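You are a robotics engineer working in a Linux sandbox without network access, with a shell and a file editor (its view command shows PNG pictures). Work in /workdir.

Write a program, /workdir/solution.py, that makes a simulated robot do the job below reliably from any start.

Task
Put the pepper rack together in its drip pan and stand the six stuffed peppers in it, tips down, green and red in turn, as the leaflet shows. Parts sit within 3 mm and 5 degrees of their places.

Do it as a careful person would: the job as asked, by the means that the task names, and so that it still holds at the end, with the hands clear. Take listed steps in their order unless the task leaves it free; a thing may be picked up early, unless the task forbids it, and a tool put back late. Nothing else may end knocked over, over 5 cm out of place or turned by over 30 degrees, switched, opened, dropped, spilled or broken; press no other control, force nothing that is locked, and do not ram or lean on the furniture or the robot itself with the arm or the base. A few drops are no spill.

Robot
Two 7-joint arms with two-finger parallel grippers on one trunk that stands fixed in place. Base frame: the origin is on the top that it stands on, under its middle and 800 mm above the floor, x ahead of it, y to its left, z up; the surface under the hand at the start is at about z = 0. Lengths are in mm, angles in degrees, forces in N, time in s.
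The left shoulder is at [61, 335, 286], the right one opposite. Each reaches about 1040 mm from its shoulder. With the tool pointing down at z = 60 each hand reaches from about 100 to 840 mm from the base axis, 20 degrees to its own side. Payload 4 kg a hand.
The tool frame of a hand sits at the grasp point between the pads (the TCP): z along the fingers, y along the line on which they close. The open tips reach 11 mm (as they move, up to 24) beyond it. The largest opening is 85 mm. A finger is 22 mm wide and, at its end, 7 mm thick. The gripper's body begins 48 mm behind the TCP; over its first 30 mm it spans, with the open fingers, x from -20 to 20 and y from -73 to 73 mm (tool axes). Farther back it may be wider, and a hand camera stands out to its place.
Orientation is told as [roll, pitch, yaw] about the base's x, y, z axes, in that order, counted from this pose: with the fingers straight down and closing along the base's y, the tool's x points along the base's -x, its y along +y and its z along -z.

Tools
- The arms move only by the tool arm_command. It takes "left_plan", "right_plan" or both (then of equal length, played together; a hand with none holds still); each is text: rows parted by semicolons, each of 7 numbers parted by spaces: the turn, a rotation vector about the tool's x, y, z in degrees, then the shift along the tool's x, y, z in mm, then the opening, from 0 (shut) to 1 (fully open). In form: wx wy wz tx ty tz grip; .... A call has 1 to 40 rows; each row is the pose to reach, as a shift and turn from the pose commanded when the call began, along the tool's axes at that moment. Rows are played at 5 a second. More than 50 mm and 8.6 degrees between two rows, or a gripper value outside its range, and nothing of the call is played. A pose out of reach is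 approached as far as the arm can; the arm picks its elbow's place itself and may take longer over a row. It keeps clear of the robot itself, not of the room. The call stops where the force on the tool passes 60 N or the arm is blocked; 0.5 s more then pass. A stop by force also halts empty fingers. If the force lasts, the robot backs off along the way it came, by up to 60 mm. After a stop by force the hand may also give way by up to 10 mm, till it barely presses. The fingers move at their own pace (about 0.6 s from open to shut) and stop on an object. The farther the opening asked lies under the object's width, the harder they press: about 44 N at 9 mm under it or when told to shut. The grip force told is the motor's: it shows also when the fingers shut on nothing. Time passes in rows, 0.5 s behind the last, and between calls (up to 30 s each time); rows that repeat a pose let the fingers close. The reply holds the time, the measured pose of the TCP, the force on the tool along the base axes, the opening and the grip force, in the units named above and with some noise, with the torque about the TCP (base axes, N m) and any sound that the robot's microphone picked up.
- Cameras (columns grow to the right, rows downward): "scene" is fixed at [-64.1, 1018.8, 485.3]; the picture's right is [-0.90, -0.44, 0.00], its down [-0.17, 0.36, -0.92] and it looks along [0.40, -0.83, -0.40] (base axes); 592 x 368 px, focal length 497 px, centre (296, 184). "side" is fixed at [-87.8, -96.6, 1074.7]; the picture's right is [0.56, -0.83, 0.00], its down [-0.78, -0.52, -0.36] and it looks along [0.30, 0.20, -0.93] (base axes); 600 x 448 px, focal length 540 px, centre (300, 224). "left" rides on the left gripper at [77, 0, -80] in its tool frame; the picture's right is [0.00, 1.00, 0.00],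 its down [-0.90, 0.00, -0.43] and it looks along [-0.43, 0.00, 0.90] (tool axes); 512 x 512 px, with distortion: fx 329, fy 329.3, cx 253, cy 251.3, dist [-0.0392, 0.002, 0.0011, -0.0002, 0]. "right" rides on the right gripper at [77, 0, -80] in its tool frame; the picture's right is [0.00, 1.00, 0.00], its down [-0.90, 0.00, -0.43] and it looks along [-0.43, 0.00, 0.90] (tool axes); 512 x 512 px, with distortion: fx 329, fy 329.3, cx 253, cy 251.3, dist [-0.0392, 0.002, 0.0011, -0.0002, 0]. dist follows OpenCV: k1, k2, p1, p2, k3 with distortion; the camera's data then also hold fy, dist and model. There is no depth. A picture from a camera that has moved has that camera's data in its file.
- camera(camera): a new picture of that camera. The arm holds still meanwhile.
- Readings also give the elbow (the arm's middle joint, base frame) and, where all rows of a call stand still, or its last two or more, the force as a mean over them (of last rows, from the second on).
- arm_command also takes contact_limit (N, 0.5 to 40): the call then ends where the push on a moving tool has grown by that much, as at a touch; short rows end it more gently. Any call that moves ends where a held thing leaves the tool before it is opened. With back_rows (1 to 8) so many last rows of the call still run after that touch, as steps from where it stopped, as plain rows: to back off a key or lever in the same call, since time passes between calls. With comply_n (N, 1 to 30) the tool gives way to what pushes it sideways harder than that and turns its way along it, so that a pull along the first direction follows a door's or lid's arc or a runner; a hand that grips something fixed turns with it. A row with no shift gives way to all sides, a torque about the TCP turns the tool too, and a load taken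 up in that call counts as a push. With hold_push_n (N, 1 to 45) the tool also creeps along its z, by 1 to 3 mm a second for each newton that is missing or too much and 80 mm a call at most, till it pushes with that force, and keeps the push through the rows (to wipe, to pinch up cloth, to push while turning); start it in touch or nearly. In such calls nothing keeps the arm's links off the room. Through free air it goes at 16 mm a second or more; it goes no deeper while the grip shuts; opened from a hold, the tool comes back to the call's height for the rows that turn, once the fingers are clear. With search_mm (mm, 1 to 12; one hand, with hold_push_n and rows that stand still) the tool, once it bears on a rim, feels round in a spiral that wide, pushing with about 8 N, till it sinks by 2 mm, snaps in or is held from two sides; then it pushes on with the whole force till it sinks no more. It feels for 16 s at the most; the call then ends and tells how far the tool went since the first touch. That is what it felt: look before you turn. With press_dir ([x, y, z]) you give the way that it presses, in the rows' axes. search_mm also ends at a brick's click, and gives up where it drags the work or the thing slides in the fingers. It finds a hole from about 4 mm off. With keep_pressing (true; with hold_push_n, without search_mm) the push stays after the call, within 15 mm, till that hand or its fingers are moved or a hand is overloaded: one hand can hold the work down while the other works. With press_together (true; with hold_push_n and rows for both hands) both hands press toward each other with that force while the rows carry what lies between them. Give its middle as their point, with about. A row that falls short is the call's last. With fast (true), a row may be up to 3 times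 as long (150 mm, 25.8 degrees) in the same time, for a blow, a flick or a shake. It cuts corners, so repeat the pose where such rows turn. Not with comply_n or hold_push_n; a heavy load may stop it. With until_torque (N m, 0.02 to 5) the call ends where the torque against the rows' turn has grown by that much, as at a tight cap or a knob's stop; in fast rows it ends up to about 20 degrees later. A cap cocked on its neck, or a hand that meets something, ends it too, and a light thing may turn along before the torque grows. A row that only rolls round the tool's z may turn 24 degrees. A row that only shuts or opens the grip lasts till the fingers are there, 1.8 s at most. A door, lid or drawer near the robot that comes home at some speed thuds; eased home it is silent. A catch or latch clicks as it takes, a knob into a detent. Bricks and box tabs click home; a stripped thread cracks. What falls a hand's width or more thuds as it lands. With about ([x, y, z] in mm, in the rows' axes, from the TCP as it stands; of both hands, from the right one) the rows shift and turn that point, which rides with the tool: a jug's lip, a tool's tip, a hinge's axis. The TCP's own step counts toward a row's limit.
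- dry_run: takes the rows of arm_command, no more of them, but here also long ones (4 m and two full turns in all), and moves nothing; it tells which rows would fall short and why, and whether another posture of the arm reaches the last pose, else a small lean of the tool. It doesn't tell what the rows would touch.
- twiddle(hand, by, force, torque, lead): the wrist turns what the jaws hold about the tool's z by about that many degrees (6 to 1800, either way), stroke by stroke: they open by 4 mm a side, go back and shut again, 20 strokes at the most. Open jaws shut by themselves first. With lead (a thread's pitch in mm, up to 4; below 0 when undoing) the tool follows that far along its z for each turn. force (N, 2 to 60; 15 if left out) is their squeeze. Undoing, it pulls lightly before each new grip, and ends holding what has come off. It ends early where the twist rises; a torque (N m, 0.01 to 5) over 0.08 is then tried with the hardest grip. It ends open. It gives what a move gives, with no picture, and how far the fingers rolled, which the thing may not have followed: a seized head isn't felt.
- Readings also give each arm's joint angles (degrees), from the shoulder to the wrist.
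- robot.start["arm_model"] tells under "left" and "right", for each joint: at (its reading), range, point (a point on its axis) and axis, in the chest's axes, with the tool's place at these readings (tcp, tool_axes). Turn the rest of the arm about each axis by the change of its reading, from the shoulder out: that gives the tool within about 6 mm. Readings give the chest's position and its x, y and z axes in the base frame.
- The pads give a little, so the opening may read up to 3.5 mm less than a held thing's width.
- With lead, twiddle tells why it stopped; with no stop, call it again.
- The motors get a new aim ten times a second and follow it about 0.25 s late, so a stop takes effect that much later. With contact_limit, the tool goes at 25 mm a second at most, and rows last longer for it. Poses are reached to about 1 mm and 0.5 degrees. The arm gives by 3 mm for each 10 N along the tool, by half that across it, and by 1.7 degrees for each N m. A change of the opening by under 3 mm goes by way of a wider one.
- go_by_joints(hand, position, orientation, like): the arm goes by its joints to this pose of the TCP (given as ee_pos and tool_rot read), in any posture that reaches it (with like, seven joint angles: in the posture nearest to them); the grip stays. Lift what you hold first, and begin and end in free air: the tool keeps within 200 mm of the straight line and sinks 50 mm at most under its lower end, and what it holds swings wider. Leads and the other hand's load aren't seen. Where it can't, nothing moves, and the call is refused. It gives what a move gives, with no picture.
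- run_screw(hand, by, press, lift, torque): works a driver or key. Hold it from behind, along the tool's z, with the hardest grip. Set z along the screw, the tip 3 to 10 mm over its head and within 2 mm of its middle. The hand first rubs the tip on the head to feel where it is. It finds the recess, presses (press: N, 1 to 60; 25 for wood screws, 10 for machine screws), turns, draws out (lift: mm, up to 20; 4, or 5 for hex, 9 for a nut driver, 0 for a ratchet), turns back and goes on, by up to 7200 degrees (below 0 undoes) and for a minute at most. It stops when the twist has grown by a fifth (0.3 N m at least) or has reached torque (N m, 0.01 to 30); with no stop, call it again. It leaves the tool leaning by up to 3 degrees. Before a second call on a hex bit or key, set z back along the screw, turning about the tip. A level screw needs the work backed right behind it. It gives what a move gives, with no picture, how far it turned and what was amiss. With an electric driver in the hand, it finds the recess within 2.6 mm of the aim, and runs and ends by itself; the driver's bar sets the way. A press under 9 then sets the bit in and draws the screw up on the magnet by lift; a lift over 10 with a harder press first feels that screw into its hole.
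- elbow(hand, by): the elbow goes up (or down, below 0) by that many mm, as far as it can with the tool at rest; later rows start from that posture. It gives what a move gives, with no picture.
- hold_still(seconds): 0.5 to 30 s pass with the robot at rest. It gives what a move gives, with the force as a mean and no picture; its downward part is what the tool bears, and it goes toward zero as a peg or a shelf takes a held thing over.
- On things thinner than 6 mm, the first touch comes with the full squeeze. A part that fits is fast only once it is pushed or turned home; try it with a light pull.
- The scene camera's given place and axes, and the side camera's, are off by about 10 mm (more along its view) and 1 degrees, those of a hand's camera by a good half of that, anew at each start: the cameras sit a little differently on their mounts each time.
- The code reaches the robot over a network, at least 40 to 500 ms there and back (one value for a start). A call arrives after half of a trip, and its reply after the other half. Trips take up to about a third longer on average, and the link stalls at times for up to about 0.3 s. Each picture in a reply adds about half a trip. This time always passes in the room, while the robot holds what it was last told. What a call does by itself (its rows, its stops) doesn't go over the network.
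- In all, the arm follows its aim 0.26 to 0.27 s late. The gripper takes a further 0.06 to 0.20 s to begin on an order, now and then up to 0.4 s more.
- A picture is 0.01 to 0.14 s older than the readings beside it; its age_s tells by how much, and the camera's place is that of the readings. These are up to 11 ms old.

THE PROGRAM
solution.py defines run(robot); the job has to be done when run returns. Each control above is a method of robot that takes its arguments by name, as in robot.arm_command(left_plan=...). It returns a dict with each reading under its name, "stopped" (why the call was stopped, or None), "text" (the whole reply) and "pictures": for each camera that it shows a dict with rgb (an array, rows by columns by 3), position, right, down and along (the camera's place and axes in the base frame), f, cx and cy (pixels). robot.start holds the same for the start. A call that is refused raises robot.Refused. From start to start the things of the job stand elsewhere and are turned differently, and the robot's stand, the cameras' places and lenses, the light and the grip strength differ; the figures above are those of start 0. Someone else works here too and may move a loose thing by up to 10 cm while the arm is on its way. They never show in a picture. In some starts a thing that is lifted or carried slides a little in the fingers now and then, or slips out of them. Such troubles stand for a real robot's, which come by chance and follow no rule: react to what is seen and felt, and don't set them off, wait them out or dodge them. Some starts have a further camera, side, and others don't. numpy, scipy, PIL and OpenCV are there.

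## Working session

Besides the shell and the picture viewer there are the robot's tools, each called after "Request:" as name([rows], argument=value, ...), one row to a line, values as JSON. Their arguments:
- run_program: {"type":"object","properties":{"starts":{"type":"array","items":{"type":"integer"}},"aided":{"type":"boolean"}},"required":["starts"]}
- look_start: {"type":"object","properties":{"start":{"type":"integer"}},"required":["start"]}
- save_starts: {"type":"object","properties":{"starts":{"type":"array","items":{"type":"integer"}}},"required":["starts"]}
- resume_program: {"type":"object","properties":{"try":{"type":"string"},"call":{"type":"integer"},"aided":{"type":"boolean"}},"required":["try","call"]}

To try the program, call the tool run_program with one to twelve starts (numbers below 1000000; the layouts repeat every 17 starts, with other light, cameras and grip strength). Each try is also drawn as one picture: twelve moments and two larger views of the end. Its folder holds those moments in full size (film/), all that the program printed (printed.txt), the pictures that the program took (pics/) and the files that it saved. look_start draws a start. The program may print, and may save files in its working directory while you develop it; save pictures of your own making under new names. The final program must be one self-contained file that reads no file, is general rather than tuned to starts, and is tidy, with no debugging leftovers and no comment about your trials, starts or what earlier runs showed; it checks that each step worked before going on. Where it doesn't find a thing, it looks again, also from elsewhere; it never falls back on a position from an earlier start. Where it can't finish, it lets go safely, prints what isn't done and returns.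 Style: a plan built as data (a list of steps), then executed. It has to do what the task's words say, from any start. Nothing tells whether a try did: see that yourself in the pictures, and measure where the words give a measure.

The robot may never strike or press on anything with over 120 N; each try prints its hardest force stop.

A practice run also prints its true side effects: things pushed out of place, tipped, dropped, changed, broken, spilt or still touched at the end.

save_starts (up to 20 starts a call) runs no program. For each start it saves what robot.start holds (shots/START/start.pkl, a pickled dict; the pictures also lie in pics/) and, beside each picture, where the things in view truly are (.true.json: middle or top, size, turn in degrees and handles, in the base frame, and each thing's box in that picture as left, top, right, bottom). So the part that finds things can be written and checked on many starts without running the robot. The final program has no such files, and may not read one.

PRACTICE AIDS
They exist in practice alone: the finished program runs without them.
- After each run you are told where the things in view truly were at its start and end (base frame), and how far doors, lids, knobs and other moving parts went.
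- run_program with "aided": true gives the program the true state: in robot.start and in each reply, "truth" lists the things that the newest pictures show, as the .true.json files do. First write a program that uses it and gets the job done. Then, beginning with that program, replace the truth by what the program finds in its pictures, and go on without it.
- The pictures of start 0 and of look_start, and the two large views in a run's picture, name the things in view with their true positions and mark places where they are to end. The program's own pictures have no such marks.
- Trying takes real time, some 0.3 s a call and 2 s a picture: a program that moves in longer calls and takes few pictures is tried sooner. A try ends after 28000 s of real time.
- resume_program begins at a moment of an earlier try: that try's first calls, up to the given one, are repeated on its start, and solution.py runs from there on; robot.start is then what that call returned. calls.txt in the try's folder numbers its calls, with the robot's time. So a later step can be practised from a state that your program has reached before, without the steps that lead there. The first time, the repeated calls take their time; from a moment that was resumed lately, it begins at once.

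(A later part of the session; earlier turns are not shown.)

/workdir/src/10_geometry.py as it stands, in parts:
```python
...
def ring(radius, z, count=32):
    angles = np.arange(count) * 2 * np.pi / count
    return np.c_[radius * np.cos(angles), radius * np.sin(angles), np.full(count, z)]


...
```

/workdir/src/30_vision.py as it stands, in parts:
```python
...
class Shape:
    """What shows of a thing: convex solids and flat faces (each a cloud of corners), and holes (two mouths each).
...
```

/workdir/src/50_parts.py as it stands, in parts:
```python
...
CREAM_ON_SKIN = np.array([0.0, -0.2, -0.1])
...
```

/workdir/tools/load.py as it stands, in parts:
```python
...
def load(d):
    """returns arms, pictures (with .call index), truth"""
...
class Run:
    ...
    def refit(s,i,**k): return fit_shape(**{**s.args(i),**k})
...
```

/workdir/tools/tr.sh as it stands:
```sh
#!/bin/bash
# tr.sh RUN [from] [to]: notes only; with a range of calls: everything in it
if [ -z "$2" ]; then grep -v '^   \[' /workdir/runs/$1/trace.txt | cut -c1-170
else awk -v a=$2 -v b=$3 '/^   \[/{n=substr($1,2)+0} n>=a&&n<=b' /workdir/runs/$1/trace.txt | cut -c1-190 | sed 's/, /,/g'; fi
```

Request:
run_program(starts=[41,44,47,24,46], aided=true)

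```text
start 41: the program ran to its end; ended at 899 s after 353 calls; force stops 0; side effects: none; picture: runs/016_start41/film.png
truly, at the start (base frame, mm): drip pan middle [371.0, 71.0, 10.0], turned -5.0 degrees; rack leg middle [233.0, 453.0, 44.0], turned -85.0 degrees; rack leg middle [243.0, 354.0, 44.0], turned -85.0 degrees; holed rack plate middle [214.0, 202.0, 6.0], turned 175.0 degrees; green stuffed pepper middle [229.0, -208.0, 24.0], turned -73.0 degrees; red stuffed pepper middle [251.0, -280.0, 24.0], turned -73.0 degrees; green stuffed pepper middle [361.0, -247.0, 24.0], turned -73.0 degrees; red stuffed pepper middle [273.0, -352.0, 24.0], turned -73.0 degrees; green stuffed pepper middle [383.0, -319.0, 24.0], turned -73.0 degrees; red stuffed pepper middle [340.0, -175.0, 24.0], turned -73.0 degrees; pepper board middle [311.0, -265.0, 6.0], turned -73.0 degrees; leaflet middle [553.0, 436.0, 133.0], turned -90.0 degrees
truly, at the end (base frame, mm): drip pan middle [371.0, 71.0, 10.0], turned -5.0 degrees; rack leg middle [245.0, 81.0, 40.0], turned 175.0 degrees; rack leg middle [497.0, 61.0, 40.0], turned -5.0 degrees; holed rack plate middle [370.0, 71.0, 56.0], turned 176.0 degrees; green stuffed pepper middle [317.0, 76.0, 66.0], turned 28.0 degrees; red stuffed pepper middle [354.0, 73.0, 66.0], turned -170.0 degrees; green stuffed pepper middle [388.0, 70.0, 66.0], turned 28.0 degrees; red stuffed pepper middle [281.0, 78.0, 66.0], turned -169.0 degrees; green stuffed pepper middle [460.0, 64.0, 66.0], turned -154.0 degrees; red stuffed pepper middle [425.0, 66.0, 66.0], turned 11.0 degrees; leaflet middle [553.0, 436.0, 133.0], turned -90.0 degrees; rack board middle [298.0, 409.0, 13.0], turned -85.0 degrees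; pepper board middle [311.0, -263.0, 6.0], turned -73.0 degrees
lay the plate over the tabs: the plate did not go down over both tabs

start 44: the program ran to its end; ended at 615 s after 300 calls; force stops 0; side effects: none; picture: runs/016_start44/film.png
truly, at the start (base frame, mm): drip pan middle [483.0, -93.0, 10.0], turned 59.0 degrees; rack leg middle [340.0, 295.0, 44.0], turned -90.0 degrees; rack leg middle [340.0, 195.0, 44.0], turned -90.0 degrees; holed rack plate middle [306.0, 56.0, 6.0], turned -7.0 degrees; green stuffed pepper middle [399.0, -329.0, 24.0], turned -88.0 degrees; red stuffed pepper middle [402.0, -404.0, 24.0], turned -88.0 degrees; green stuffed pepper middle [517.0, -399.0, 24.0], turned -88.0 degrees; red stuffed pepper middle [406.0, -479.0, 24.0], turned -88.0 degrees; green stuffed pepper middle [521.0, -474.0, 24.0], turned -88.0 degrees; red stuffed pepper middle [514.0, -324.0, 24.0], turned -88.0 degrees; pepper board middle [464.0, -404.0, 6.0], turned -88.0 degrees; rack board middle [400.0, 245.0, 13.0], turned -90.0 degrees; leaflet middle [642.0, 290.0, 133.0], turned -90.0 degrees
truly, at the end (base frame, mm): drip pan middle [483.0, -93.0, 10.0], turned 59.0 degrees; rack leg middle [547.0, 15.0, 40.0], turned -121.0 degrees; rack leg middle [419.0, -202.0, 40.0], turned -121.0 degrees; holed rack plate middle [483.0, -93.0, 56.0], turned 59.0 degrees; green stuffed pepper middle [511.0, -46.0, 66.0], turned -88.0 degrees; red stuffed pepper middle [492.0, -78.0, 66.0], turned -106.0 degrees; green stuffed pepper middle [438.0, -170.0, 66.0], turned 51.0 degrees; red stuffed pepper middle [530.0, -15.0, 66.0], turned -89.0 degrees; green stuffed pepper middle [475.0, -109.0, 66.0], turned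 -88.0 degrees; red stuffed pepper middle [456.0, -141.0, 66.0], turned -108.0 degrees; pepper board middle [464.0, -404.0, 6.0], turned -88.0 degrees; rack board middle [400.0, 245.0, 13.0], turned -90.0 degrees; leaflet middle [642.0, 290.0, 133.0], turned -90.0 degrees
lay the plate over the tabs: the plate did not go down over both tabs
lay the plate over the tabs: the plate did not go down over both tabs

start 47: the program ran to its end; ended at 566 s after 264 calls; force stops 0; side effects: none; picture: runs/016_start47/film.png
truly, at the start (base frame, mm): drip pan middle [502.0, 106.0, 10.0], turned 41.0 degrees; rack leg middle [341.0, 514.0, 44.0], turned -98.0 degrees; rack leg middle [328.0, 415.0, 44.0], turned -98.0 degrees; holed rack plate middle [309.0, 470.0, 14.0], turned 171.0 degrees; green stuffed pepper middle [369.0, -150.0, 24.0], turned -99.0 degrees; red stuffed pepper middle [356.0, -224.0, 24.0], turned -99.0 degrees; green stuffed pepper middle [470.0, -243.0, 24.0], turned -99.0 degrees; red stuffed pepper middle [344.0, -298.0, 24.0], turned -99.0 degrees; green stuffed pepper middle [458.0, -317.0, 24.0], turned -99.0 degrees; red stuffed pepper middle [482.0, -169.0, 24.0], turned -99.0 degrees; pepper board middle [417.0, -237.0, 6.0], turned -99.0 degrees; rack board middle [394.0, 456.0, 13.0], turned -98.0 degrees; leaflet middle [642.0, 490.0, 133.0], turned -90.0 degrees
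truly, at the end (base frame, mm): drip pan middle [502.0, 106.0, 10.0], turned 41.0 degrees; rack leg middle [407.0, 23.0, 40.0], turned -139.0 degrees; rack leg middle [596.0, 190.0, 40.0], turned -139.0 degrees; holed rack plate middle [502.0, 107.0, 56.0], turned 42.0 degrees; green stuffed pepper middle [435.0, 47.0, 66.0], turned 77.0 degrees; red stuffed pepper middle [570.0, 166.0, 66.0], turned -143.0 degrees; green stuffed pepper middle [489.0, 95.0, 66.0], turned -144.0 degrees; red stuffed pepper middle [514.0, 118.0, 66.0], turned -126.0 degrees; green stuffed pepper middle [542.0, 142.0, 66.0], turned -145.0 degrees; red stuffed pepper middle [462.0, 70.0, 66.0], turned -128.0 degrees; rack board middle [394.0, 456.0, 13.0], turned -98.0 degrees; pepper board middle [417.0, -236.0, 6.0], turned -99.0 degrees; leaflet middle [642.0, 490.0, 133.0], turned -90.0 degrees

start 24: the program ran to its end; ended at 647 s after 319 calls; force stops 0; side effects: none; picture: runs/016_start24/film.png
truly, at the start (base frame, mm): drip pan middle [371.0, 71.0, 10.0], turned -5.0 degrees; rack leg middle [233.0, 453.0, 44.0], turned -85.0 degrees; rack leg middle [243.0, 354.0, 44.0], turned -85.0 degrees; holed rack plate middle [214.0, 202.0, 6.0], turned 175.0 degrees; green stuffed pepper middle [229.0, -208.0, 24.0], turned -73.0 degrees; red stuffed pepper middle [251.0, -280.0, 24.0], turned -73.0 degrees; green stuffed pepper middle [361.0, -247.0, 24.0], turned -73.0 degrees; red stuffed pepper middle [273.0, -352.0, 24.0], turned -73.0 degrees; green stuffed pepper middle [383.0, -319.0, 24.0], turned -73.0 degrees; red stuffed pepper middle [340.0, -175.0, 24.0], turned -73.0 degrees; pepper board middle [311.0, -265.0, 6.0], turned -73.0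 degrees; leaflet middle [553.0, 436.0, 133.0], turned -90.0 degrees; rack board middle [298.0, 409.0, 13.0], turned -85.0 degrees
truly, at the end (base frame, mm): drip pan middle [371.0, 71.0, 10.0], turned -5.0 degrees; rack leg middle [245.0, 81.0, 40.0], turned 175.0 degrees; rack leg middle [496.0, 60.0, 40.0], turned -5.0 degrees; holed rack plate middle [370.0, 71.0, 56.0], turned 175.0 degrees; green stuffed pepper middle [317.0, 74.0, 66.0], turned -170.0 degrees; red stuffed pepper middle [279.0, 78.0, 66.0], turned -171.0 degrees; green stuffed pepper middle [389.0, 69.0, 66.0], turned -171.0 degrees; red stuffed pepper middle [351.0, 74.0, 66.0], turned -171.0 degrees; green stuffed pepper middle [460.0, 64.0, 66.0], turned 165.0 degrees; red stuffed pepper middle [423.0, 65.0, 66.0], turned -173.0 degrees; leaflet middle [553.0, 436.0, 133.0], turned -90.0 degrees; rack board middle [298.0, 409.0, 13.0], turned -85.0 degrees; pepper board middle [311.0, -265.0, 6.0], turned -73.0 degrees

start 46: the program ran to its end; ended at 582 s after 246 calls; force stops 0; side effects: none; picture: runs/016_start46/film.png
truly, at the start (base frame, mm): drip pan middle [450.0, 100.0, 10.0], turned 11.0 degrees; rack leg middle [303.0, 519.0, 44.0], turned -102.0 degrees; rack leg middle [282.0, 421.0, 44.0], turned -102.0 degrees; holed rack plate middle [368.0, 229.0, 6.0], turned -6.0 degrees; green stuffed pepper middle [292.0, -155.0, 24.0], turned -92.0 degrees; red stuffed pepper middle [289.0, -230.0, 24.0], turned -92.0 degrees; green stuffed pepper middle [404.0, -234.0, 24.0], turned -92.0 degrees; red stuffed pepper middle [286.0, -305.0, 24.0], turned -92.0 degrees; green stuffed pepper middle [401.0, -309.0, 24.0], turned -92.0 degrees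; red stuffed pepper middle [407.0, -159.0, 24.0], turned -92.0 degrees; pepper board middle [351.0, -235.0, 6.0], turned -92.0 degrees; leaflet middle [628.0, 463.0, 133.0], turned -90.0 degrees; rack board middle [351.0, 457.0, 13.0], turned -102.0 degrees
truly, at the end (base frame, mm): drip pan middle [450.0, 100.0, 10.0], turned 11.0 degrees; rack leg middle [326.0, 75.0, 40.0], turned -169.0 degrees; rack leg middle [573.0, 125.0, 40.0], turned -169.0 degrees; holed rack plate middle [450.0, 101.0, 56.0], turned 11.0 degrees; green stuffed pepper middle [502.0, 110.0, 66.0], turned -155.0 degrees; red stuffed pepper middle [468.0, 103.0, 66.0], turned -157.0 degrees; green stuffed pepper middle [361.0, 83.0, 66.0], turned -177.0 degrees; red stuffed pepper middle [537.0, 119.0, 66.0], turned -136.0 degrees; green stuffed pepper middle [432.0, 97.0, 66.0], turned -157.0 degrees; red stuffed pepper middle [397.0, 90.0, 66.0], turned -176.0 degrees; rack board middle [351.0, 457.0, 13.0], turned -102.0 degrees; pepper board middle [351.0, -235.0, 6.0], turned -92.0 degrees; leaflet middle [628.0, 463.0, 133.0], turned -90.0 degrees
```

```bash
cd /workdir; for s in 41 44; do echo "#### $s"; tools/tr.sh 016_start$s | grep -v '^found\|^measure pepper\|^confirm pan' | head -75; done
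```

```text
#### 41
== find the pan and the parts
holder True 0.30/27 #21
holder True 0.28/29 #22
== set the cameras true
holder True 0.71/28 #48
holder True 0.88/25 #49
mounts [array([ 0.4, -0.6, -0.3,  1.3,  6.7,  5.7]), array([ 0.2,  0.1,  0.7,  3.3,  1.1, -4.5])] (370.9,71.3,0.0|175.2 s0.0)
== stand leg 1 in its socket
confirm leg (242.4,353.2,8.0|5.3 s0.0) -> (242.7,353.5,8.0|5.4 s0.3) 0.88/24 #50
load leg [-0.6 -0.3 -0.4 -0.6  0.1  1.2] 0.96/56 #51
leg ends (0.7,0.3,-1.2|179.7 s0.4)
measure plate (0.7,-0.9,0.8|0.6 s0.1) 0.13/347 #54
measure leg (0.0,-0.1,-0.1|0.0 s2.2) 1.00/31 #55
measure leg (0.0,-0.2,0.3|-0.0 s2.7) 0.26/34 #56
== stand leg 2 in its socket
confirm leg (233.1,452.8,8.0|5.3 s0.0) -> (233.2,453.2,8.0|5.4 s0.0) 0.93/44 #57
load leg [0.  0.1 0.1 1.7 0.2 0.6] 0.94/98 #58
leg ends (0.9,0.7,-1.5|-0.2 s0.1)
measure plate (-0.1,-1.0,-5.0|0.6 s0.1) 0.13/346 #61
measure leg (-0.1,-0.1,0.0|0.0 s2.2) 1.00/34 #62
measure leg (0.1,0.0,0.0|-0.0 s0.1) 1.00/31 #63
== lay the plate over the tabs
locate plate (213.9,201.9,12.9|175.0 s0.5) -> (214.2,201.7,12.6|175.0 s0.5) 0.95/559 #68
confirm plate (214.2,201.7,12.6|175.0 s0.5) -> (213.7,201.9,12.1|174.9 s0.2) 1.00/146 #112
load plate [-0.2 -0.   0.2  0.2  0.2  0.3] 0.90/366 #113
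tips [-123.2   -0.2   76. ] [125.9   0.2  76. ]
plate felt (3.3,0.8,16.0|-0.3 s0.1)
load plate [-0.1 -3.2  0.   0.3 -0.1 -0. ] 0.94/357 #115
plate ends (2.1,1.1,8.6|0.2 s3.6)
!! the plate did not go down over both tabs
measure plate (-0.4,0.3,-2.5|-0.5 s0.3) 0.14/336 #118
measure leg (0.0,0.0,0.4|0.0 s0.2) 0.97/32 #119
measure leg (0.4,-0.0,0.3|-0.0 s0.3) 1.00/29 #120
== lay the plate over the tabs
slides 0.55/349 #121 0.94/332 #129
load plate [-0.2 -0.1  0.1  1.1  0.   3.5] 0.94/332 #129
tips [-125.8    0.1   76.4] [126.4   0.5  76.3]
plate felt (1.3,-0.2,0.7|0.4 s0.1)
load plate [ 0.1  0.1 -0.1  0.   0.  -0.1] 0.90/362 #141
plate ends (1.2,-0.2,0.7|0.4 s0.2)
measure plate (0.6,-0.2,0.2|0.4 s0.2) 1.00/351 #143
== stand a green pepper in hole 1
confirm pepper (387.9,-317.1,23.8|-72.9 s89.8) -> (386.4,-317.2,23.6|-73.3 s90.1) 0.94/78 #150
load pepper [-0.   0.  -0.3  1.  -0.7 -0.1] 0.92/100 #151
load pepper [ 0.3 -0.6 -0.1  0.8  0.3  0.2] 0.98/91 #152
measure plate (0.3,-0.5,0.9|0.3 s0.1) 1.00/85 #153
pepper ends (-0.9,-0.0,0.1|19.9 s0.2)
measure plate (0.6,-0.1,0.2|0.4 s0.2) 1.00/330 #155
== stand a green pepper in hole 3
confirm pepper (366.1,-245.3,24.2|-73.1 s89.9) -> (364.6,-245.0,23.9|-73.1 s90.1) 0.99/80 #162
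load pepper [ 0.1  0.6 -0.1  0.7 -0.3  0.3] 0.90/82 #163
slides 0.68/97 #164 0.99/95 #168
load pepper [-1.  -0.3  0.   2.6  0.1 -0. ] 0.99/95 #168
measure plate (0.7,-0.3,0.3|0.3 s0.2) 1.00/99 #183
pepper ends (0.3,-0.5,2.0|-159.6 s0.2)
measure plate (0.5,-0.1,0.3|0.4 s0.4) 1.00/300 #185
== stand a green pepper in hole 5
confirm pepper (233.5,-206.7,24.5|-73.5 s90.3) -> (232.4,-205.8,24.3|-73.0 s90.9) 0.95/78 #192
load pepper [-0.3 -0.3 -0.8 -0.8 -0.4 -0.6] 0.89/63 #193
load pepper [-1.   0.3 -0.  -0.2  0.1 -0.8] 0.98/92 #194
measure plate (0.8,-0.4,-0.2|0.3 s0.5) 1.00/104 #195
pepper ends (-0.6,-0.9,1.0|-160.0 s0.1)
measure plate (0.6,-0.0,-0.1|0.4 s0.5) 1.00/277 #197
== stand a red pepper in hole 2
confirm pepper (344.3,-173.5,24.5|-73.2 s90.1) -> (342.3,-171.8,24.3|-73.1 s90.6) 0.97/78 #204
load pepper [-0.1 -2.  -0.8  1.3 -0.4  0.3] 0.85/81 #205
load pepper [-0.9 -0.1 -0.   1.5  0.1 -2.3] 0.95/92 #206
measure plate (1.3,0.1,0.3|0.3 s0.4) 0.95/107 #207
pepper ends (-1.6,-0.3,0.9|-180.0 s0.2)
measure plate (0.7,-0.1,0.0|0.4 s0.1) 1.00/253 #209
measure plate (0.8,-0.3,0.1|0.4 s0.1) 1.00/253 #217
measure plate (0.4,-0.0,-0.2|0.3 s0.3) 1.00/269 #218
== stand a green pepper in hole 1
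confirm pepper (458.4,64.1,66.3|175.6 s0.2) -> (458.7,64.6,65.5|175.6 s0.2) 1.00/31 #231
load pepper [ 0.2 -0.6  0.  -1.7  0.2  1.8] 1.00/93 #232
#### 44
== find the pan and the parts
holder True 0.44/50 #21
holder True 0.51/55 #22
== set the cameras true
holder True 0.56/50 #48
holder True 0.73/56 #49
mounts [array([-0.2,  0.1,  0.4,  0.1, -2. ,  2.7]), array([ 0.3, -0.3,  0.6,  1.7,  4.6,  1.9])] (483.0,-93.2,0.0|59.3 s0.0)
== stand leg 1 in its socket
confirm leg (339.6,194.3,8.0|0.0 s0.0) -> (339.8,194.8,8.0|0.2 s0.1) 0.91/33 #50
load leg [ 0.2 -0.3 -0.2 -0.7  0.1 -0.8] 0.99/67 #51
leg ends (-0.3,0.3,0.2|-179.9 s0.2)
measure plate (-1.2,-2.5,2.3|-0.2 s0.4) 0.28/322 #54
measure leg (-0.4,-0.1,0.2|0.0 s2.2) 0.94/32 #55
measure leg (-0.0,0.2,-0.3|0.0 s2.5) 0.24/29 #56
== stand leg 2 in its socket
confirm leg (339.6,294.3,8.0|0.0 s0.0) -> (339.8,294.9,8.0|-0.0 s0.1) 0.97/33 #57
load leg [-0.1  0.5 -0.1  0.6  0.1 -1. ] 0.96/81 #58
leg ends (-0.5,-0.1,0.9|179.9 s0.0)
measure plate (-1.4,-4.0,-0.1|-0.1 s0.2) 0.28/318 #61
measure leg (-0.6,-0.1,0.4|0.0 s2.3) 0.94/32 #62
measure leg (-0.4,0.0,0.3|-0.0 s0.4) 0.93/29 #63
== lay the plate over the tabs
confirm plate (305.9,55.5,12.6|172.8 s0.2) -> (305.9,55.7,12.0|172.8 s0.2) 1.00/195 #64
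load plate [-0.2  0.5 -0.1  1.2  0.1  0.1] 0.95/372 #65
tips [-123.    -0.8   76.4] [125.5  -0.5  76.3]
plate felt (-0.5,-2.4,15.5|180.0 s0.4)
load plate [ 0.   3.  -0.  -0.2 -0.  -0.1] 0.92/337 #67
plate ends (0.6,-2.0,8.4|-179.8 s3.6)
!! the plate did not go down over both tabs
measure plate (-1.9,3.0,-4.7|0.6 s0.7) 0.11/338 #70
measure leg (-0.4,-0.1,0.6|0.0 s2.4) 0.97/31 #71
measure leg (-0.1,-0.0,0.6|0.0 s0.5) 0.91/32 #72
== lay the plate over the tabs
load plate [-0.2  0.   0.   0.   0.   0.1] 0.95/332 #73
tips [-122.8   -0.5   76.6] [125.4  -0.1  76.6]
plate felt (-1.0,-0.5,15.3|-179.7 s0.2)
load plate [ 0.1  3.2  0.  -0.2  0.  -0.2] 0.91/347 #75
plate ends (0.3,-1.4,8.4|-179.7 s3.7)
!! the plate did not go down over both tabs
measure plate (-2.7,2.0,-4.9|0.0 s0.7) 0.09/341 #78
measure leg (-0.3,-0.1,0.7|-0.0 s2.7) 1.00/31 #79
measure leg (0.3,0.0,0.7|0.0 s0.7) 0.94/32 #80
== lay the plate over the tabs
load plate [-0.1  0.  -0.   0.   0.   0.1] 0.94/355 #81
tips [-122.5   -0.4   76.6] [125.1   0.4  76.7]
plate felt (0.3,0.0,15.0|179.9 s0.1)
load plate [-0.1  0.7  0.  -0.1 -0.  -0.1] 0.94/347 #83
plate ends (1.2,-0.8,0.1|-179.8 s0.1)
measure plate (0.0,0.1,0.6|0.1 s0.5) 1.00/348 #85
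== stand a green pepper in hole 1
confirm pepper (523.0,-398.8,24.1|-87.7 s88.8) -> (521.1,-398.8,23.9|-87.6 s90.2) 0.95/84 #92
load pepper [-0.1  0.6 -0.4  1.7  0.2 -2.5] 0.91/87 #93
load pepper [-0.5 -0.2 -0.1 -0.  -0.  -1.2] 0.98/91 #94
measure plate (-0.1,0.3,0.1|0.2 s0.6) 1.00/134 #95
pepper ends (0.4,0.5,1.0|-19.8 s0.1)
measure plate (0.1,0.1,0.4|0.1 s0.9) 1.00/331 #97
== stand a green pepper in hole 3
confirm pepper (526.3,-473.8,24.1|-88.1 s88.7) -> (524.4,-473.5,23.7|-87.5 s90.0) 0.92/84 #104
load pepper [-0.   1.7 -0.3  0.7  0.2 -1.1] 0.90/92 #105
load pepper [-1.  -0.1 -0.   0.6 -0.1 -2.3] 1.00/94 #106
measure plate (-0.0,0.2,0.3|-0.1 s0.9) 0.99/113 #107
pepper ends (-0.8,-0.9,1.0|-159.8 s0.3)
measure plate (0.0,0.1,0.8|0.1 s1.2) 1.00/302 #109
== stand a green pepper in hole 5
confirm pepper (405.1,-328.9,24.5|-87.7 s90.1) -> (403.3,-328.6,24.3|-87.5 s91.0) 0.96/80 #116
load pepper [-0.   0.7 -0.5  0.9  0.3 -1.3] 0.91/80 #117
load pepper [-1.2  0.  -0.   0.8 -0.  -0.6] 0.99/93 #118
measure plate (-0.0,0.4,0.2|0.0 s1.3) 1.00/122 #119
pepper ends (0.2,-0.3,0.4|-159.7 s0.1)
measure plate (0.0,0.1,0.7|0.1 s1.5) 0.99/277 #121
== stand a red pepper in hole 2
confirm pepper (519.7,-323.8,24.2|-87.3 s88.8) -> (518.0,-323.7,24.0|-87.6 s90.5) 0.95/79 #128
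load pepper [-0.   0.5  0.2  1.2  0.  -2.3] 0.89/95 #129
load pepper [ 1.2 -0.8 -0.   1.8  0.2 -2.5] 0.98/94 #130
measure plate (0.0,0.7,-0.1|0.1 s1.7) 1.00/81 #131
```

```bash
cd /workdir; cat tools/errs.py; grep -n 'lay the plate' runs/016_start44/trace.txt | head; awk '/== lay the plate/{c++} c>=1&&c<=3' runs/016_start44/trace.txt | sed -n 1,75p | cut -c1-200 | sed 's/, /,/g'
```

```text
"""errs.py RUN a b: commanded pose by dead reckoning of rows versus the reading"""
exec(open('/workdir/tools/load.py').read())
def errs(d):
    st,log=pickle.load(open(f'/workdir/runs/{d}/log.pkl','rb')); rb=Stub(st); A={n:Arm(rb,n) for n in('left','right')}; cmd={n:A[n].pose for n in A}; out=[]
    for i,(n,k,r) in enumerate(log):
        if n=='camera' or isinstance(r,str): continue
        for a in A.values(): a._read(r)
        h=k.get('hand') or ('left' if 'left_plan' in k else 'right' if 'right_plan' in k else None)
        if n=='arm_command':
            rows=np.array([x.split() for x in k[h+'_plan'].split(';')],float); t=cmd[h]@twist(rows[-1,:6]); move=t[:3,3]-cmd[h][:3,3]; cmd[h]=A[h].pose if r['stopped'] else t
            out.append((i+1,h,len(rows),'feel' if 'contact_limit' in k else '',bool(r['stopped']),move,A[h].pose[:3,3]-t[:3,3],untwist(A[h].pose@inverse(t))[:3],A[h].joints))
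        elif n=='go_by_joints': cmd[h]=A[h].pose
        elif n=='hold_still': pass
    return out
if __name__=='__main__':
    for o in errs(sys.argv[1]):
        if int(sys.argv[2])<=o[0]<=int(sys.argv[3]): print(*o[:5],*[np.round(x,1) for x in o[5:8]],o[8].round())
94:== lay the plate over the tabs
131:== lay the plate over the tabs
161:== lay the plate over the tabs
== lay the plate over the tabs
   [56] t127 left rows10 [304.1,53.8,79.9] [-0.1,-0.1,-6.9] w 85.2 0.1 F [0.5,-0.1,0.2]  
   [57] pic left
confirm plate (305.9,55.5,12.6|172.8 s0.2) -> (305.9,55.7,12.0|172.8 s0.2) 1.00/195 #64
   [58] t129 left rows3 [305.1,54.3,65.2] [0.0,-0.1,-6.9] w 85.2 0.0 F [-0.5,0.1,-0.3]  
   [59] t130 left rows2 [305.2,54.2,65.3] [0.0,-0.1,-6.9] w 72.6 0.2 F [0.4,-0.6,-0.4]  
   [60] t133 left rows12 feel [306.9,55.6,21.1] [0.2,-0.1,-7.3] w 72.5 1.1 F [-0.3,-0.3,5.9]  
   [61] t134 left rows2 [307.1,56.1,21.0] [0.0,-0.4,-7.4] w 56.0 39.6 F [-0.1,0.1,2.7]  
   [62] t136 left rows7 [307.6,56.8,79.0] [-0.2,-0.3,-7.3] w 56.0 40.2 F [0.3,-0.2,-2.6]  
   [63] t140 left rows14 [482.4,-91.0,125.3] [-0.4,0.2,59.3] w 56.0 39.3 F [-1.0,-0.2,-3.3]  
   [64] t145 right rows21 [353.2,-240.5,230.8] [15.9,-40.1,-64.1] w 85.4 0.0 F [0.5,0.4,-0.6]  
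   [65] t148 right rows10 [338.6,-42.6,183.0] [-0.2,-44.5,-18.8] w 85.4 0.1 F [0.1,0.7,0.1]  
   [66] pic right
   [67] pic left
load plate [-0.2  0.5 -0.1  1.2  0.1  0.1] 0.95/372 #65
confirm pan (482.5,-93.3,0.0|59.4 s0.0) -> (482.9,-94.0,0.0|59.4 s0.0) 1.00/95 #66
tips [-123.    -0.8   76.4] [125.5  -0.5  76.3]
   [68] t149 left rows3 [483.7,-89.9,97.6] [-0.4,-0.4,59.3] w 56.0 40.1 F [0.3,-0.4,-2.5]  
   [69] t151 left rows3 [484.5,-91.7,91.9] [-0.3,-0.4,59.3] w 56.0 39.7 F [0.6,-0.9,-1.7]  
   [70] t152 left rows11 feel [485.0,-94.0,86.3] [-0.3,-0.1,59.3] w 56.0 39.8 F [-1.0,0.8,-0.8] stopped in row 6 (left hand): the force on the tool changed by as much as was asked; the commanded
plate felt (-0.5,-2.4,15.5|180.0 s0.4)
   [71] t158 left rows27 [485.0,-93.1,79.0] [-0.2,0.1,59.5] w 56.0 39.6 F [0.1,-0.1,2.3]  
   [72] pic left
   [73] pic right
load plate [ 0.   3.  -0.  -0.2 -0.  -0.1] 0.92/337 #67
plate ends (0.6,-2.0,8.4|-179.8 s3.6)
!! the plate did not go down over both tabs
   [74] t161 left rows6 [482.7,-93.2,124.9] [0.0,-0.8,59.3] w 56.0 40.4 F [0.0,0.4,-2.4]  
   [75] t165 left rows16 [359.8,399.4,173.3] [0.0,-0.6,90.0] w 56.0 39.6 F [-0.1,-0.6,-2.4]  
   [76] t169 right rows20 [468.2,-99.6,323.8] [0.1,15.4,-150.3] w 85.4 0.2 F [0.5,0.7,0.2]  
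   [77] pic right
   [78] t173 right rows8 [464.7,-84.3,225.0] [0.0,12.4,164.2] w 85.4 0.2 F [-0.7,-0.6,0.4]  
   [79] pic right
confirm pan (483.2,-92.6,0.0|59.3 s0.0) -> (483.2,-92.8,0.0|59.3 s0.0) 1.00/193 #69
measure plate (-1.9,3.0,-4.7|0.6 s0.7) 0.11/338 #70
measure leg (-0.4,-0.1,0.6|0.0 s2.4) 0.97/31 #71
measure leg (-0.1,-0.0,0.6|0.0 s0.5) 0.91/32 #72
== lay the plate over the tabs
   [80] t176 right rows11 [359.7,-399.5,303.3] [0.0,0.2,134.8] w 85.4 0.0 F [0.0,0.0,0.1]  
   [81] t180 left rows16 [483.2,-90.0,122.7] [-0.4,-4.0,59.0] w 56.0 39.3 F [-0.3,0.0,-0.9]  
   [82] t189 right rows21 [378.2,-261.3,247.7] [16.9,-25.2,-62.6] w 85.4 0.1 F [0.2,0.1,-0.1]  
   [83] t192 right rows12 [354.8,-79.9,202.8] [0.0,-34.5,-6.0] w 85.4 0.1 F [0.7,-0.5,-0.5]  
   [84] pic right
   [85] pic left
load plate [-0.2  0.   0.   0.   0.   0.1] 0.95/332 #73
confirm pan (483.2,-92.8,0.0|59.3 s0.0) -> (482.7,-93.2,0.0|59.4 s0.0) 1.00/103 #74
tips [-122.8   -0.5   76.6] [125.4  -0.1  76.6]
   [86] t194 left rows3 [485.6,-89.5,95.5] [-0.4,-4.0,59.1] w 56.0 39.8 F [0.4,0.6,-2.2]  
   [87] t195 left rows3 [484.3,-90.9,90.5] [-0.1,-3.7,59.5] w 56.0 39.1 F [0.3,-0.2,-2.7]  
   [88] t197 left rows11 feel [483.3,-93.6,86.0] [-0.1,-3.5,59.5] w 56.0 39.9 F [0.5,-0.3,-1.6] stopped in row 6 (left hand): the force on the tool changed by as much as was asked; the commanded
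plate felt (-1.0,-0.5,15.3|-179.7 s0.2)
   [89] t203 left rows27 [484.6,-93.2,78.9] [-0.1,-3.1,59.5] w 56.0 39.8 F [0.5,1.0,3.2]  
   [90] pic left
   [91] pic right
load plate [ 0.1  3.2  0.  -0.2  0.  -0.2] 0.91/347 #75
plate ends (0.3,-1.4,8.4|-179.7 s3.7)
!! the plate did not go down over both tabs
   [92] t205 left rows6 [483.1,-92.3,123.7] [-0.5,-4.1,59.1] w 56.0 39.6 F [0.6,-0.3,-1.9]  
   [93] t209 left rows16 [358.8,400.5,169.2] [-0.3,-0.5,89.9] w 56.0 40.0 F [-0.5,0.5,-3.0]  
   [94] t214 right rows21 [469.1,-101.8,319.3] [-0.2,15.2,-150.0] w 85.4 0.1 F [-0.2,-0.3,-0.4]  
   [95] pic right
   [96] t218 right rows8 [462.8,-88.2,221.8] [0.1,12.3,164.1] w 85.4 0.0 F [-0.1,-0.4,0.0]  
   [97] pic right
confirm pan (482.5,-93.1,0.0|59.4 s0.0) -> (483.1,-93.0,0.0|59.3 s0.0) 1.00/197 #77
measure plate (-2.7,2.0,-4.9|0.0 s0.7) 0.09/341 #78
measure leg (-0.3,-0.1,0.7|-0.0 s2.7) 1.00/31 #79
measure leg (0.3,0.0,0.7|0.0 s0.7) 0.94/32 #80
== lay the plate over the tabs
   [98] t221 right rows11 [359.5,-400.0,299.6] [0.0,-0.2,135.1] w 85.4 0.0 F [0.7,0.0,-0.2]  
   [99] t225 left rows16 [482.4,-94.3,123.6] [-0.7,-7.1,59.3] w 56.0 39.7 F [-0.6,0.0,-1.7]  
   [100] t233 right rows21 [275.1,-226.1,266.5] [14.5,-20.8,-61.6] w 85.4 0.1 F [-0.1,0.3,0.6]  
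   [101] t236 right rows13 [356.1,-79.8,201.9] [0.0,-34.4,-5.7] w 85.4 0.2 F [-0.1,-0.6,-0.3]  
   [102] pic right
   [103] pic left
load plate [-0.1  0.  -0.   0.   0.   0.1] 0.94/355 #81
```

```bash
cd /workdir; awk '/== stand a red pepper in hole 2/{c++} c>=1' runs/016_start41/trace.txt | grep -v '^   \[' | sed -n 1,60p | cut -c1-170
```

```text
== stand a red pepper in hole 2
confirm pepper (344.3,-173.5,24.5|-73.2 s90.1) -> (342.3,-171.8,24.3|-73.1 s90.6) 0.97/78 #204
load pepper [-0.1 -2.  -0.8  1.3 -0.4  0.3] 0.85/81 #205
load pepper [-0.9 -0.1 -0.   1.5  0.1 -2.3] 0.95/92 #206
measure plate (1.3,0.1,0.3|0.3 s0.4) 0.95/107 #207
pepper ends (-1.6,-0.3,0.9|-180.0 s0.2)
confirm pan (371.2,71.0,0.0|175.2 s0.0) -> (370.8,71.2,0.0|175.2 s0.0) 1.00/183 #208
measure plate (0.7,-0.1,0.0|0.4 s0.1) 1.00/253 #209
measure pepper (1.5,0.4,4.2|-0.0 s0.2) 1.00/26 #210
measure pepper (-0.2,0.1,1.5|-0.0 s0.4) 1.00/25 #211
measure pepper (1.0,-0.1,3.1|-0.0 s0.1) 1.00/25 #212
measure pepper (-0.9,0.7,-0.1|0.0 s0.0) 0.08/25 #213
measure pepper (-0.9,-0.3,2.3|-0.0 s0.3) 1.00/25 #214
measure pepper (2.6,1.4,0.7|0.0 s0.0) 0.25/24 #215
confirm pan (370.8,71.2,0.0|175.2 s0.0) -> (370.9,71.1,0.0|175.2 s0.0) 1.00/373 #216
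measure plate (0.8,-0.3,0.1|0.4 s0.1) 1.00/253 #217
measure plate (0.4,-0.0,-0.2|0.3 s0.3) 1.00/269 #218
measure pepper (1.8,0.1,4.6|0.0 s0.5) 1.00/26 #219
measure pepper (2.2,-0.0,4.3|0.0 s0.5) 1.00/22 #220
measure pepper (0.1,-0.2,1.9|0.0 s0.2) 1.00/25 #221
measure pepper (0.2,-0.1,1.6|0.0 s0.2) 1.00/23 #222
measure pepper (1.4,-0.3,3.4|0.0 s0.2) 1.00/25 #223
measure pepper (1.6,-0.4,3.2|0.0 s0.2) 1.00/24 #224
measure pepper (-0.6,0.6,-0.1|-0.0 s0.0) 0.08/25 #225
measure pepper (-3.2,-0.4,0.2|-0.0 s0.0) 0.08/25 #226
measure pepper (-0.6,-0.5,2.5|0.0 s0.1) 1.00/25 #227
measure pepper (-0.4,-0.6,2.7|0.0 s0.1) 1.00/27 #228
measure pepper (3.6,-0.5,0.7|-0.0 s0.0) 0.25/24 #229
measure pepper (-0.0,0.0,0.0|-0.0 s0.0) 0.00/28 #230
== stand a green pepper in hole 1
confirm pepper (458.4,64.1,66.3|175.6 s0.2) -> (458.7,64.6,65.5|175.6 s0.2) 1.00/31 #231
load pepper [ 0.2 -0.6  0.  -1.7  0.2  1.8] 1.00/93 #232
measure plate (0.3,-0.3,-0.1|0.4 s0.4) 1.00/66 #233
pepper ends (-0.5,-0.1,1.1|0.1 s0.0)
confirm pan (370.9,71.1,0.0|175.2 s0.0) -> (370.5,71.1,0.0|175.2 s0.0) 1.00/184 #234
measure plate (0.4,-0.2,0.4|0.4 s0.0) 1.00/255 #235
measure pepper (-0.1,-0.2,0.8|-0.0 s0.3) 1.00/24 #236
measure pepper (0.2,0.1,2.4|0.0 s0.5) 1.00/24 #237
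measure pepper (1.3,-0.1,3.3|0.0 s0.2) 1.00/25 #238
measure pepper (4.1,-0.3,0.2|0.0 s0.0) 0.16/25 #239
measure pepper (-0.8,-0.3,2.9|0.0 s0.4) 1.00/26 #240
measure pepper (5.3,-1.1,1.0|0.0 s0.0) 0.19/26 #241
== stand a red pepper in hole 4
confirm pepper (255.1,-278.8,24.4|-73.1 s90.0) -> (254.1,-277.0,24.1|-73.1 s90.6) 0.95/74 #242
load pepper [-0.1 -0.4 -0.5  0.1 -0.6 -0.8] 0.89/64 #243
load pepper [ 0.7 -0.9 -0.1 -0.1  0.3  1. ] 0.98/90 #244
measure plate (0.1,0.1,0.7|0.4 s0.1) 0.98/51 #245
pepper ends (0.2,0.6,0.2|0.3 s0.1)
confirm pan (370.5,71.1,0.0|175.2 s0.0) -> (370.6,71.1,0.0|175.2 s0.0) 1.00/183 #246
measure plate (0.6,-0.1,0.2|0.4 s0.3) 1.00/225 #247
measure pepper (0.4,-0.0,2.2|-0.0 s0.6) 1.00/26 #248
measure pepper (0.2,0.3,3.3|0.0 s0.8) 1.00/25 #249
measure pepper (1.0,0.0,4.0|0.0 s0.5) 1.00/25 #250
measure pepper (0.1,0.8,1.5|0.0 s0.3) 1.00/25 #251
measure pepper (-1.2,-0.1,3.5|0.0 s0.7) 1.00/25 #252
measure pepper (3.6,1.3,0.6|0.0 s0.0) 0.25/24 #253
== stand a red pepper in hole 6
confirm pepper (277.3,-350.6,24.4|-73.2 s90.2) -> (276.0,-348.9,24.1|-73.2 s90.4) 0.92/77 #254
load pepper [ 0.  -1.1 -0.2 -0.7 -0.6 -0.4] 0.89/80 #255
load pepper [ 0.2 -0.5 -0.   0.1  0.3 -2.3] 0.97/90 #256
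```

```bash
cd /workdir; python3 tools/errs.py 016_start44 56 112 | grep left | cut -c1-170; grep -h '^measure pepper' runs/016_start*/trace.txt | awk '{split($3,a,/[(,|]/); split($5,b,"/"); if (b[1]>0.9) print a[4]}' | sort -n | awk '{a[NR]=$1} END{print a[1],a[int(NR*.1)],a[int(NR*.5)],a[int(NR*.9)],a[NR]}'; for s in 24 41 44 46 47; do grep -h '^measure pepper' runs/016_start$s/trace.txt | awk '{split($3,a,/[(,|]/); split($5,b,"/"); if (b[1]>0.9) {s+=a[4];n++}} END{print s/n}'; done
```

```text
56 left 10  False [-176.2  148.5 -142.6] [-2.  -1.8 -1.1] [-0.3 -0.1  0.3] [ 31.  31. -23. 119.  22.  34. 117.]
58 left 3  False [  0.3   0.5 -15.3] [-1.3 -1.8 -0.5] [ 0.1 -0.1  0.4] [ 32.  33. -22. 119.  23.  32. 116.]
59 left 2  False [0. 0. 0.] [-1.2 -1.9 -0.4] [ 0.1 -0.1  0.4] [ 32.  33. -22. 119.  23.  32. 116.]
60 left 12 feel False [  0.5   0.9 -44.7] [-0.  -1.4  0.1] [ 0.4 -0.2  0.2] [ 35.  39. -18. 121.  28.  24. 113.]
61 left 2  False [0. 0. 0.] [ 0.2 -0.9  0. ] [ 0.1 -0.5  0.1] [ 36.  38. -17. 121.  28.  24. 112.]
62 left 7  False [ 0.2  0.1 60. ] [ 0.5 -0.3 -2. ] [-0.  -0.4  0.2] [ 30.  31. -25. 119.  23.  34. 117.]
63 left 14  False [ 175.6 -149.9   44.8] [-0.3  1.8 -0.5] [-0.3 -0.4  0.2] [41. 48. -7. 68.  6. 64. 72.]
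68 left 3  False [  1.8   1.3 -26.9] [-0.8  1.6 -1.3] [-0.2 -0.3  0.1] [42. 50. -7. 69.  7. 61. 72.]
69 left 3  False [ 0.4 -1.  -6.3] [-0.3  0.8 -0.7] [-0.2 -0.3  0.1] [42. 50. -7. 69.  7. 61. 72.]
70 left 11 feel True [ -0.2   0.1 -21.1] [ 0.3 -1.6 14.7] [-0.6 -0.2  0. ] [42. 51. -7. 69.  7. 60. 72.]
71 left 27  False [0. 0. 0.] [ 0.   0.9 -7.3] [-0.1  0.2  0.2] [41. 52. -7. 69.  7. 59. 71.]
74 left 6  False [-2.6  0.  46.6] [ 0.3  0.8 -8. ] [ 0.6 -0.2  0.1] [42. 49. -7. 66.  7. 66. 71.]
75 left 16  False [-121.   493.4   44.3] [-1.5 -0.  -3.9] [0.6 0.1 0.2] [-11.  11.   2. 123.   0.  46. 103.]
81 left 16  False [ 121.9 -492.9  -43.9] [ -0.    3.5 -10.6] [ 0.4 -0.3 -0. ] [43. 49. -7. 66. 10. 66. 69.]
86 left 3  False [  1.    0.5 -26.5] [  1.4   3.4 -11.4] [ 0.5 -0.2 -0.1] [43. 51. -7. 68. 11. 63. 68.]
87 left 3  False [-0.8 -1.3 -5.1] [  0.9   3.3 -11.3] [0.6 0.  0.2] [43. 51. -7. 68. 10. 63. 68.]
88 left 11 feel True [ -0.   -0.6 -20.3] [-0.   1.1  4.4] [0.6 0.2 0.3] [43. 52. -8. 68. 10. 62. 68.]
89 left 27  False [0. 0. 0.] [ 1.3  0.4 -7.1] [-0.3  0.2  0. ] [43. 52. -8. 68. 10. 61. 68.]
92 left 6  False [-1.4  0.8 46.3] [ 1.2  0.5 -8.6] [-0.1 -0.3 -0.1] [43. 49. -8. 66. 11. 66. 68.]
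93 left 16  False [-123.5  491.9   47.4] [  0.4   1.4 -10.5] [ 0.2 -0.2 -0.1] [-13.  11.   0. 124.   0.  45. 103.]
99 left 16  False [ 123.3 -493.3  -46.2] [ 0.7 -0.1 -9.8] [-0.2 -0.4 -0.1] [45. 50. -7. 65. 13. 68. 66.]
104 left 3  False [  0.7   1.3 -26.6] [ 0.7  0.8 -9.8] [-0.1 -0.5 -0.2] [45. 51. -7. 67. 14. 64. 65.]
105 left 3  False [ 0.2 -0.1 -6.1] [-0.5  1.  -9.8] [-0.2 -0.2 -0.3] [45. 52. -7. 67. 14. 64. 65.]
106 left 11 feel True [  0.8  -0.1 -20.6] [-0.4 -0.   5.4] [-0.2 -0.1 -0.5] [45. 52. -7. 67. 14. 64. 65.]
107 left 27  False [0. 0. 0.] [  1.    0.2 -15. ] [ 0.6 -0.5  0.3] [45. 54. -7. 67. 14. 62. 64.]
110 left 2  False [0. 0. 0.] [  0.    0.3 -14.9] [ 0.7 -0.4  0.3] [45. 54. -7. 67. 14. 62. 64.]
111 left 6  False [ 0.7  0.7 60. ] [  0.2   1.4 -18.2] [ 0.  -0.1  0.3] [44. 50. -8. 64. 14. 69. 66.]
112 left 2  False [0. 0. 0.] [  0.2   1.4 -18.3] [ 0.  -0.1  0.3] [44. 50. -8. 64. 14. 69. 66.]
0.1 1.1 2.8 4.0 4.7
2.66563
2.86095
2.62745
1.97619
2.61026
```

```bash
cd /workdir; for s in 24 46 47; do echo "#### $s"; tools/tr.sh 016_start$s | grep  '^==\|^!!\|^tips\|plate felt\|plate ends\|leg ends\|jiggled\|^locate\|measure leg' | head -40; done
```

```text
#### 24
== find the pan and the parts
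== set the cameras true
== stand leg 1 in its socket
leg ends (-0.7,-0.7,1.1|179.7 s0.1)
measure leg (-0.1,-0.0,0.1|0.0 s0.2) 1.00/31 #55
measure leg (-0.0,-0.1,0.3|-0.0 s2.1) 0.25/32 #56
== stand leg 2 in its socket
leg ends (-0.9,-0.5,-3.5|0.3 s0.1)
measure leg (-0.1,-0.0,0.1|0.0 s0.2) 0.00/0 #62
measure leg (0.1,-0.0,0.1|-0.0 s0.1) 1.00/29 #63
== lay the plate over the tabs
locate plate (214.2,201.4,13.9|175.0 s0.2) -> (214.2,201.8,11.9|175.0 s0.4) 0.93/579 #65
tips [-125.7   -0.2   76.1] [126.2   0.1  76.1]
plate felt (0.3,-0.4,0.5|-0.2 s0.1)
plate ends (0.4,-0.4,0.4|-0.2 s0.2)
== stand a green pepper in hole 1
== stand a green pepper in hole 3
== stand a green pepper in hole 5
== stand a red pepper in hole 2
== stand a green pepper in hole 1
== stand a red pepper in hole 4
== stand a green pepper in hole 3
== stand a red pepper in hole 6
== stand a green pepper in hole 5
== stand a green pepper in hole 1
== take the hands clear
#### 46
== find the pan and the parts
== set the cameras true
== stand leg 1 in its socket
leg ends (0.0,0.1,-1.1|-180.0 s0.4)
measure leg (-0.2,0.0,0.1|-0.1 s0.1) 1.00/31 #55
measure leg (-0.0,-0.1,0.2|0.0 s2.1) 0.26/34 #56
== stand leg 2 in its socket
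leg ends (0.3,-0.2,-1.5|180.0 s0.2)
measure leg (-0.2,0.0,0.1|-0.1 s0.1) 1.00/32 #62
measure leg (0.1,-0.0,0.1|-0.0 s0.2) 0.97/32 #63
== lay the plate over the tabs
locate plate (367.4,228.5,12.3|174.2 s0.0) -> (367.8,228.9,12.4|174.2 s0.3) 0.97/625 #64
tips [-126.2   -0.2   76.1] [125.8   0.1  76.1]
plate felt (-0.1,-0.0,1.3|-179.7 s0.1)
plate ends (-0.0,0.0,1.5|-179.7 s0.3)
== stand a green pepper in hole 1
== stand a green pepper in hole 3
== stand a green pepper in hole 5
== stand a red pepper in hole 2
== stand a red pepper in hole 4
== stand a red pepper in hole 6
== take the hands clear
#### 47
== find the pan and the parts
== set the cameras true
== stand leg 1 in its socket
leg ends (-0.1,-0.6,-1.1|-179.9 s0.1)
measure leg (0.2,0.0,0.2|0.0 s0.1) 0.97/31 #55
measure leg (0.0,-0.1,0.2|0.0 s2.1) 0.25/32 #56
== stand leg 2 in its socket
leg ends (0.1,0.4,0.3|179.9 s0.2)
measure leg (0.2,0.0,0.2|0.0 s0.1) 0.00/0 #62
measure leg (0.3,0.0,0.1|-0.0 s0.7) 0.96/26 #63
== lay the plate over the tabs
locate plate (309.0,470.2,18.4|170.7 s0.6) -> (309.0,469.7,20.7|170.7 s0.4) 0.86/709 #71
tips [-126.2    0.3   76.2] [125.1   0.3  76.1]
plate felt (1.3,0.4,0.4|0.2 s0.3)
plate ends (1.2,0.4,0.7|0.2 s0.5)
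== stand a green pepper in hole 1
== stand a green pepper in hole 3
== stand a green pepper in hole 5
== stand a red pepper in hole 2
locate pepper (349.8,-299.2,24.2|-99.1 s89.2) -> (348.7,-298.7,24.1|-99.3 s90.3) 0.94/125 #161
== stand a red pepper in hole 4
== stand a red pepper in hole 6
== stand a green pepper in hole 3
== take the hands clear
```

```bash
cd /workdir; cat > tools/t.py <<'EOF'
exec(open('tools/load.py').read())
R=[Run(d) for d in ('016_start24','016_start41','016_start44','016_start46','016_start47','013_start40','013_start42','013_start43','013_start45')]
for rad in (10.3,10.6,10.9,11.2):
    sh=Shape([], [ring(rad,37.8)], contrast=CREAM_ON_SKIN); out=[]
    for r in R:
        zs=[];ag=[]
        for i,f in enumerate(r.F):
            if f['shape'] in('PEPPER_TOP','?') and f['agreement']>0.9 and f['count']>15 and len(f['calls'])==1 and tuple(f['play'])==(0,0,0,3,3,2):
                f['shape']='PEPPER_TOP'
                g=f['guess'].copy(); g[2,3]=62; q=r.refit(i,shape=sh,guess=g); zs.append(q.pose[2,3]-62); ag.append(q.agreement)
        out.append('%.1f±%.1f'%(np.mean(zs),np.std(zs)) if zs else '-')
    print(rad,out)
EOF
python3 tools/t.py
```

```text
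10.3 ['1.5±0.2', '1.5±0.2', '1.5±0.3', '1.1±0.1', '1.5±0.2', '-', '-', '-', '-']
10.6 ['-0.1±0.2', '-0.4±0.2', '-0.1±0.2', '-0.6±0.1', '0.1±0.2', '-', '-', '-', '-']
10.9 ['-1.6±0.3', '-1.8±0.4', '-1.6±0.3', '-1.7±0.2', '-1.4±0.3', '-', '-', '-', '-']
11.2 ['-1.6±0.4', '-1.6±0.5', '-1.6±0.3', '-1.3±0.2', '-1.5±0.4', '-', '-', '-', '-']
```

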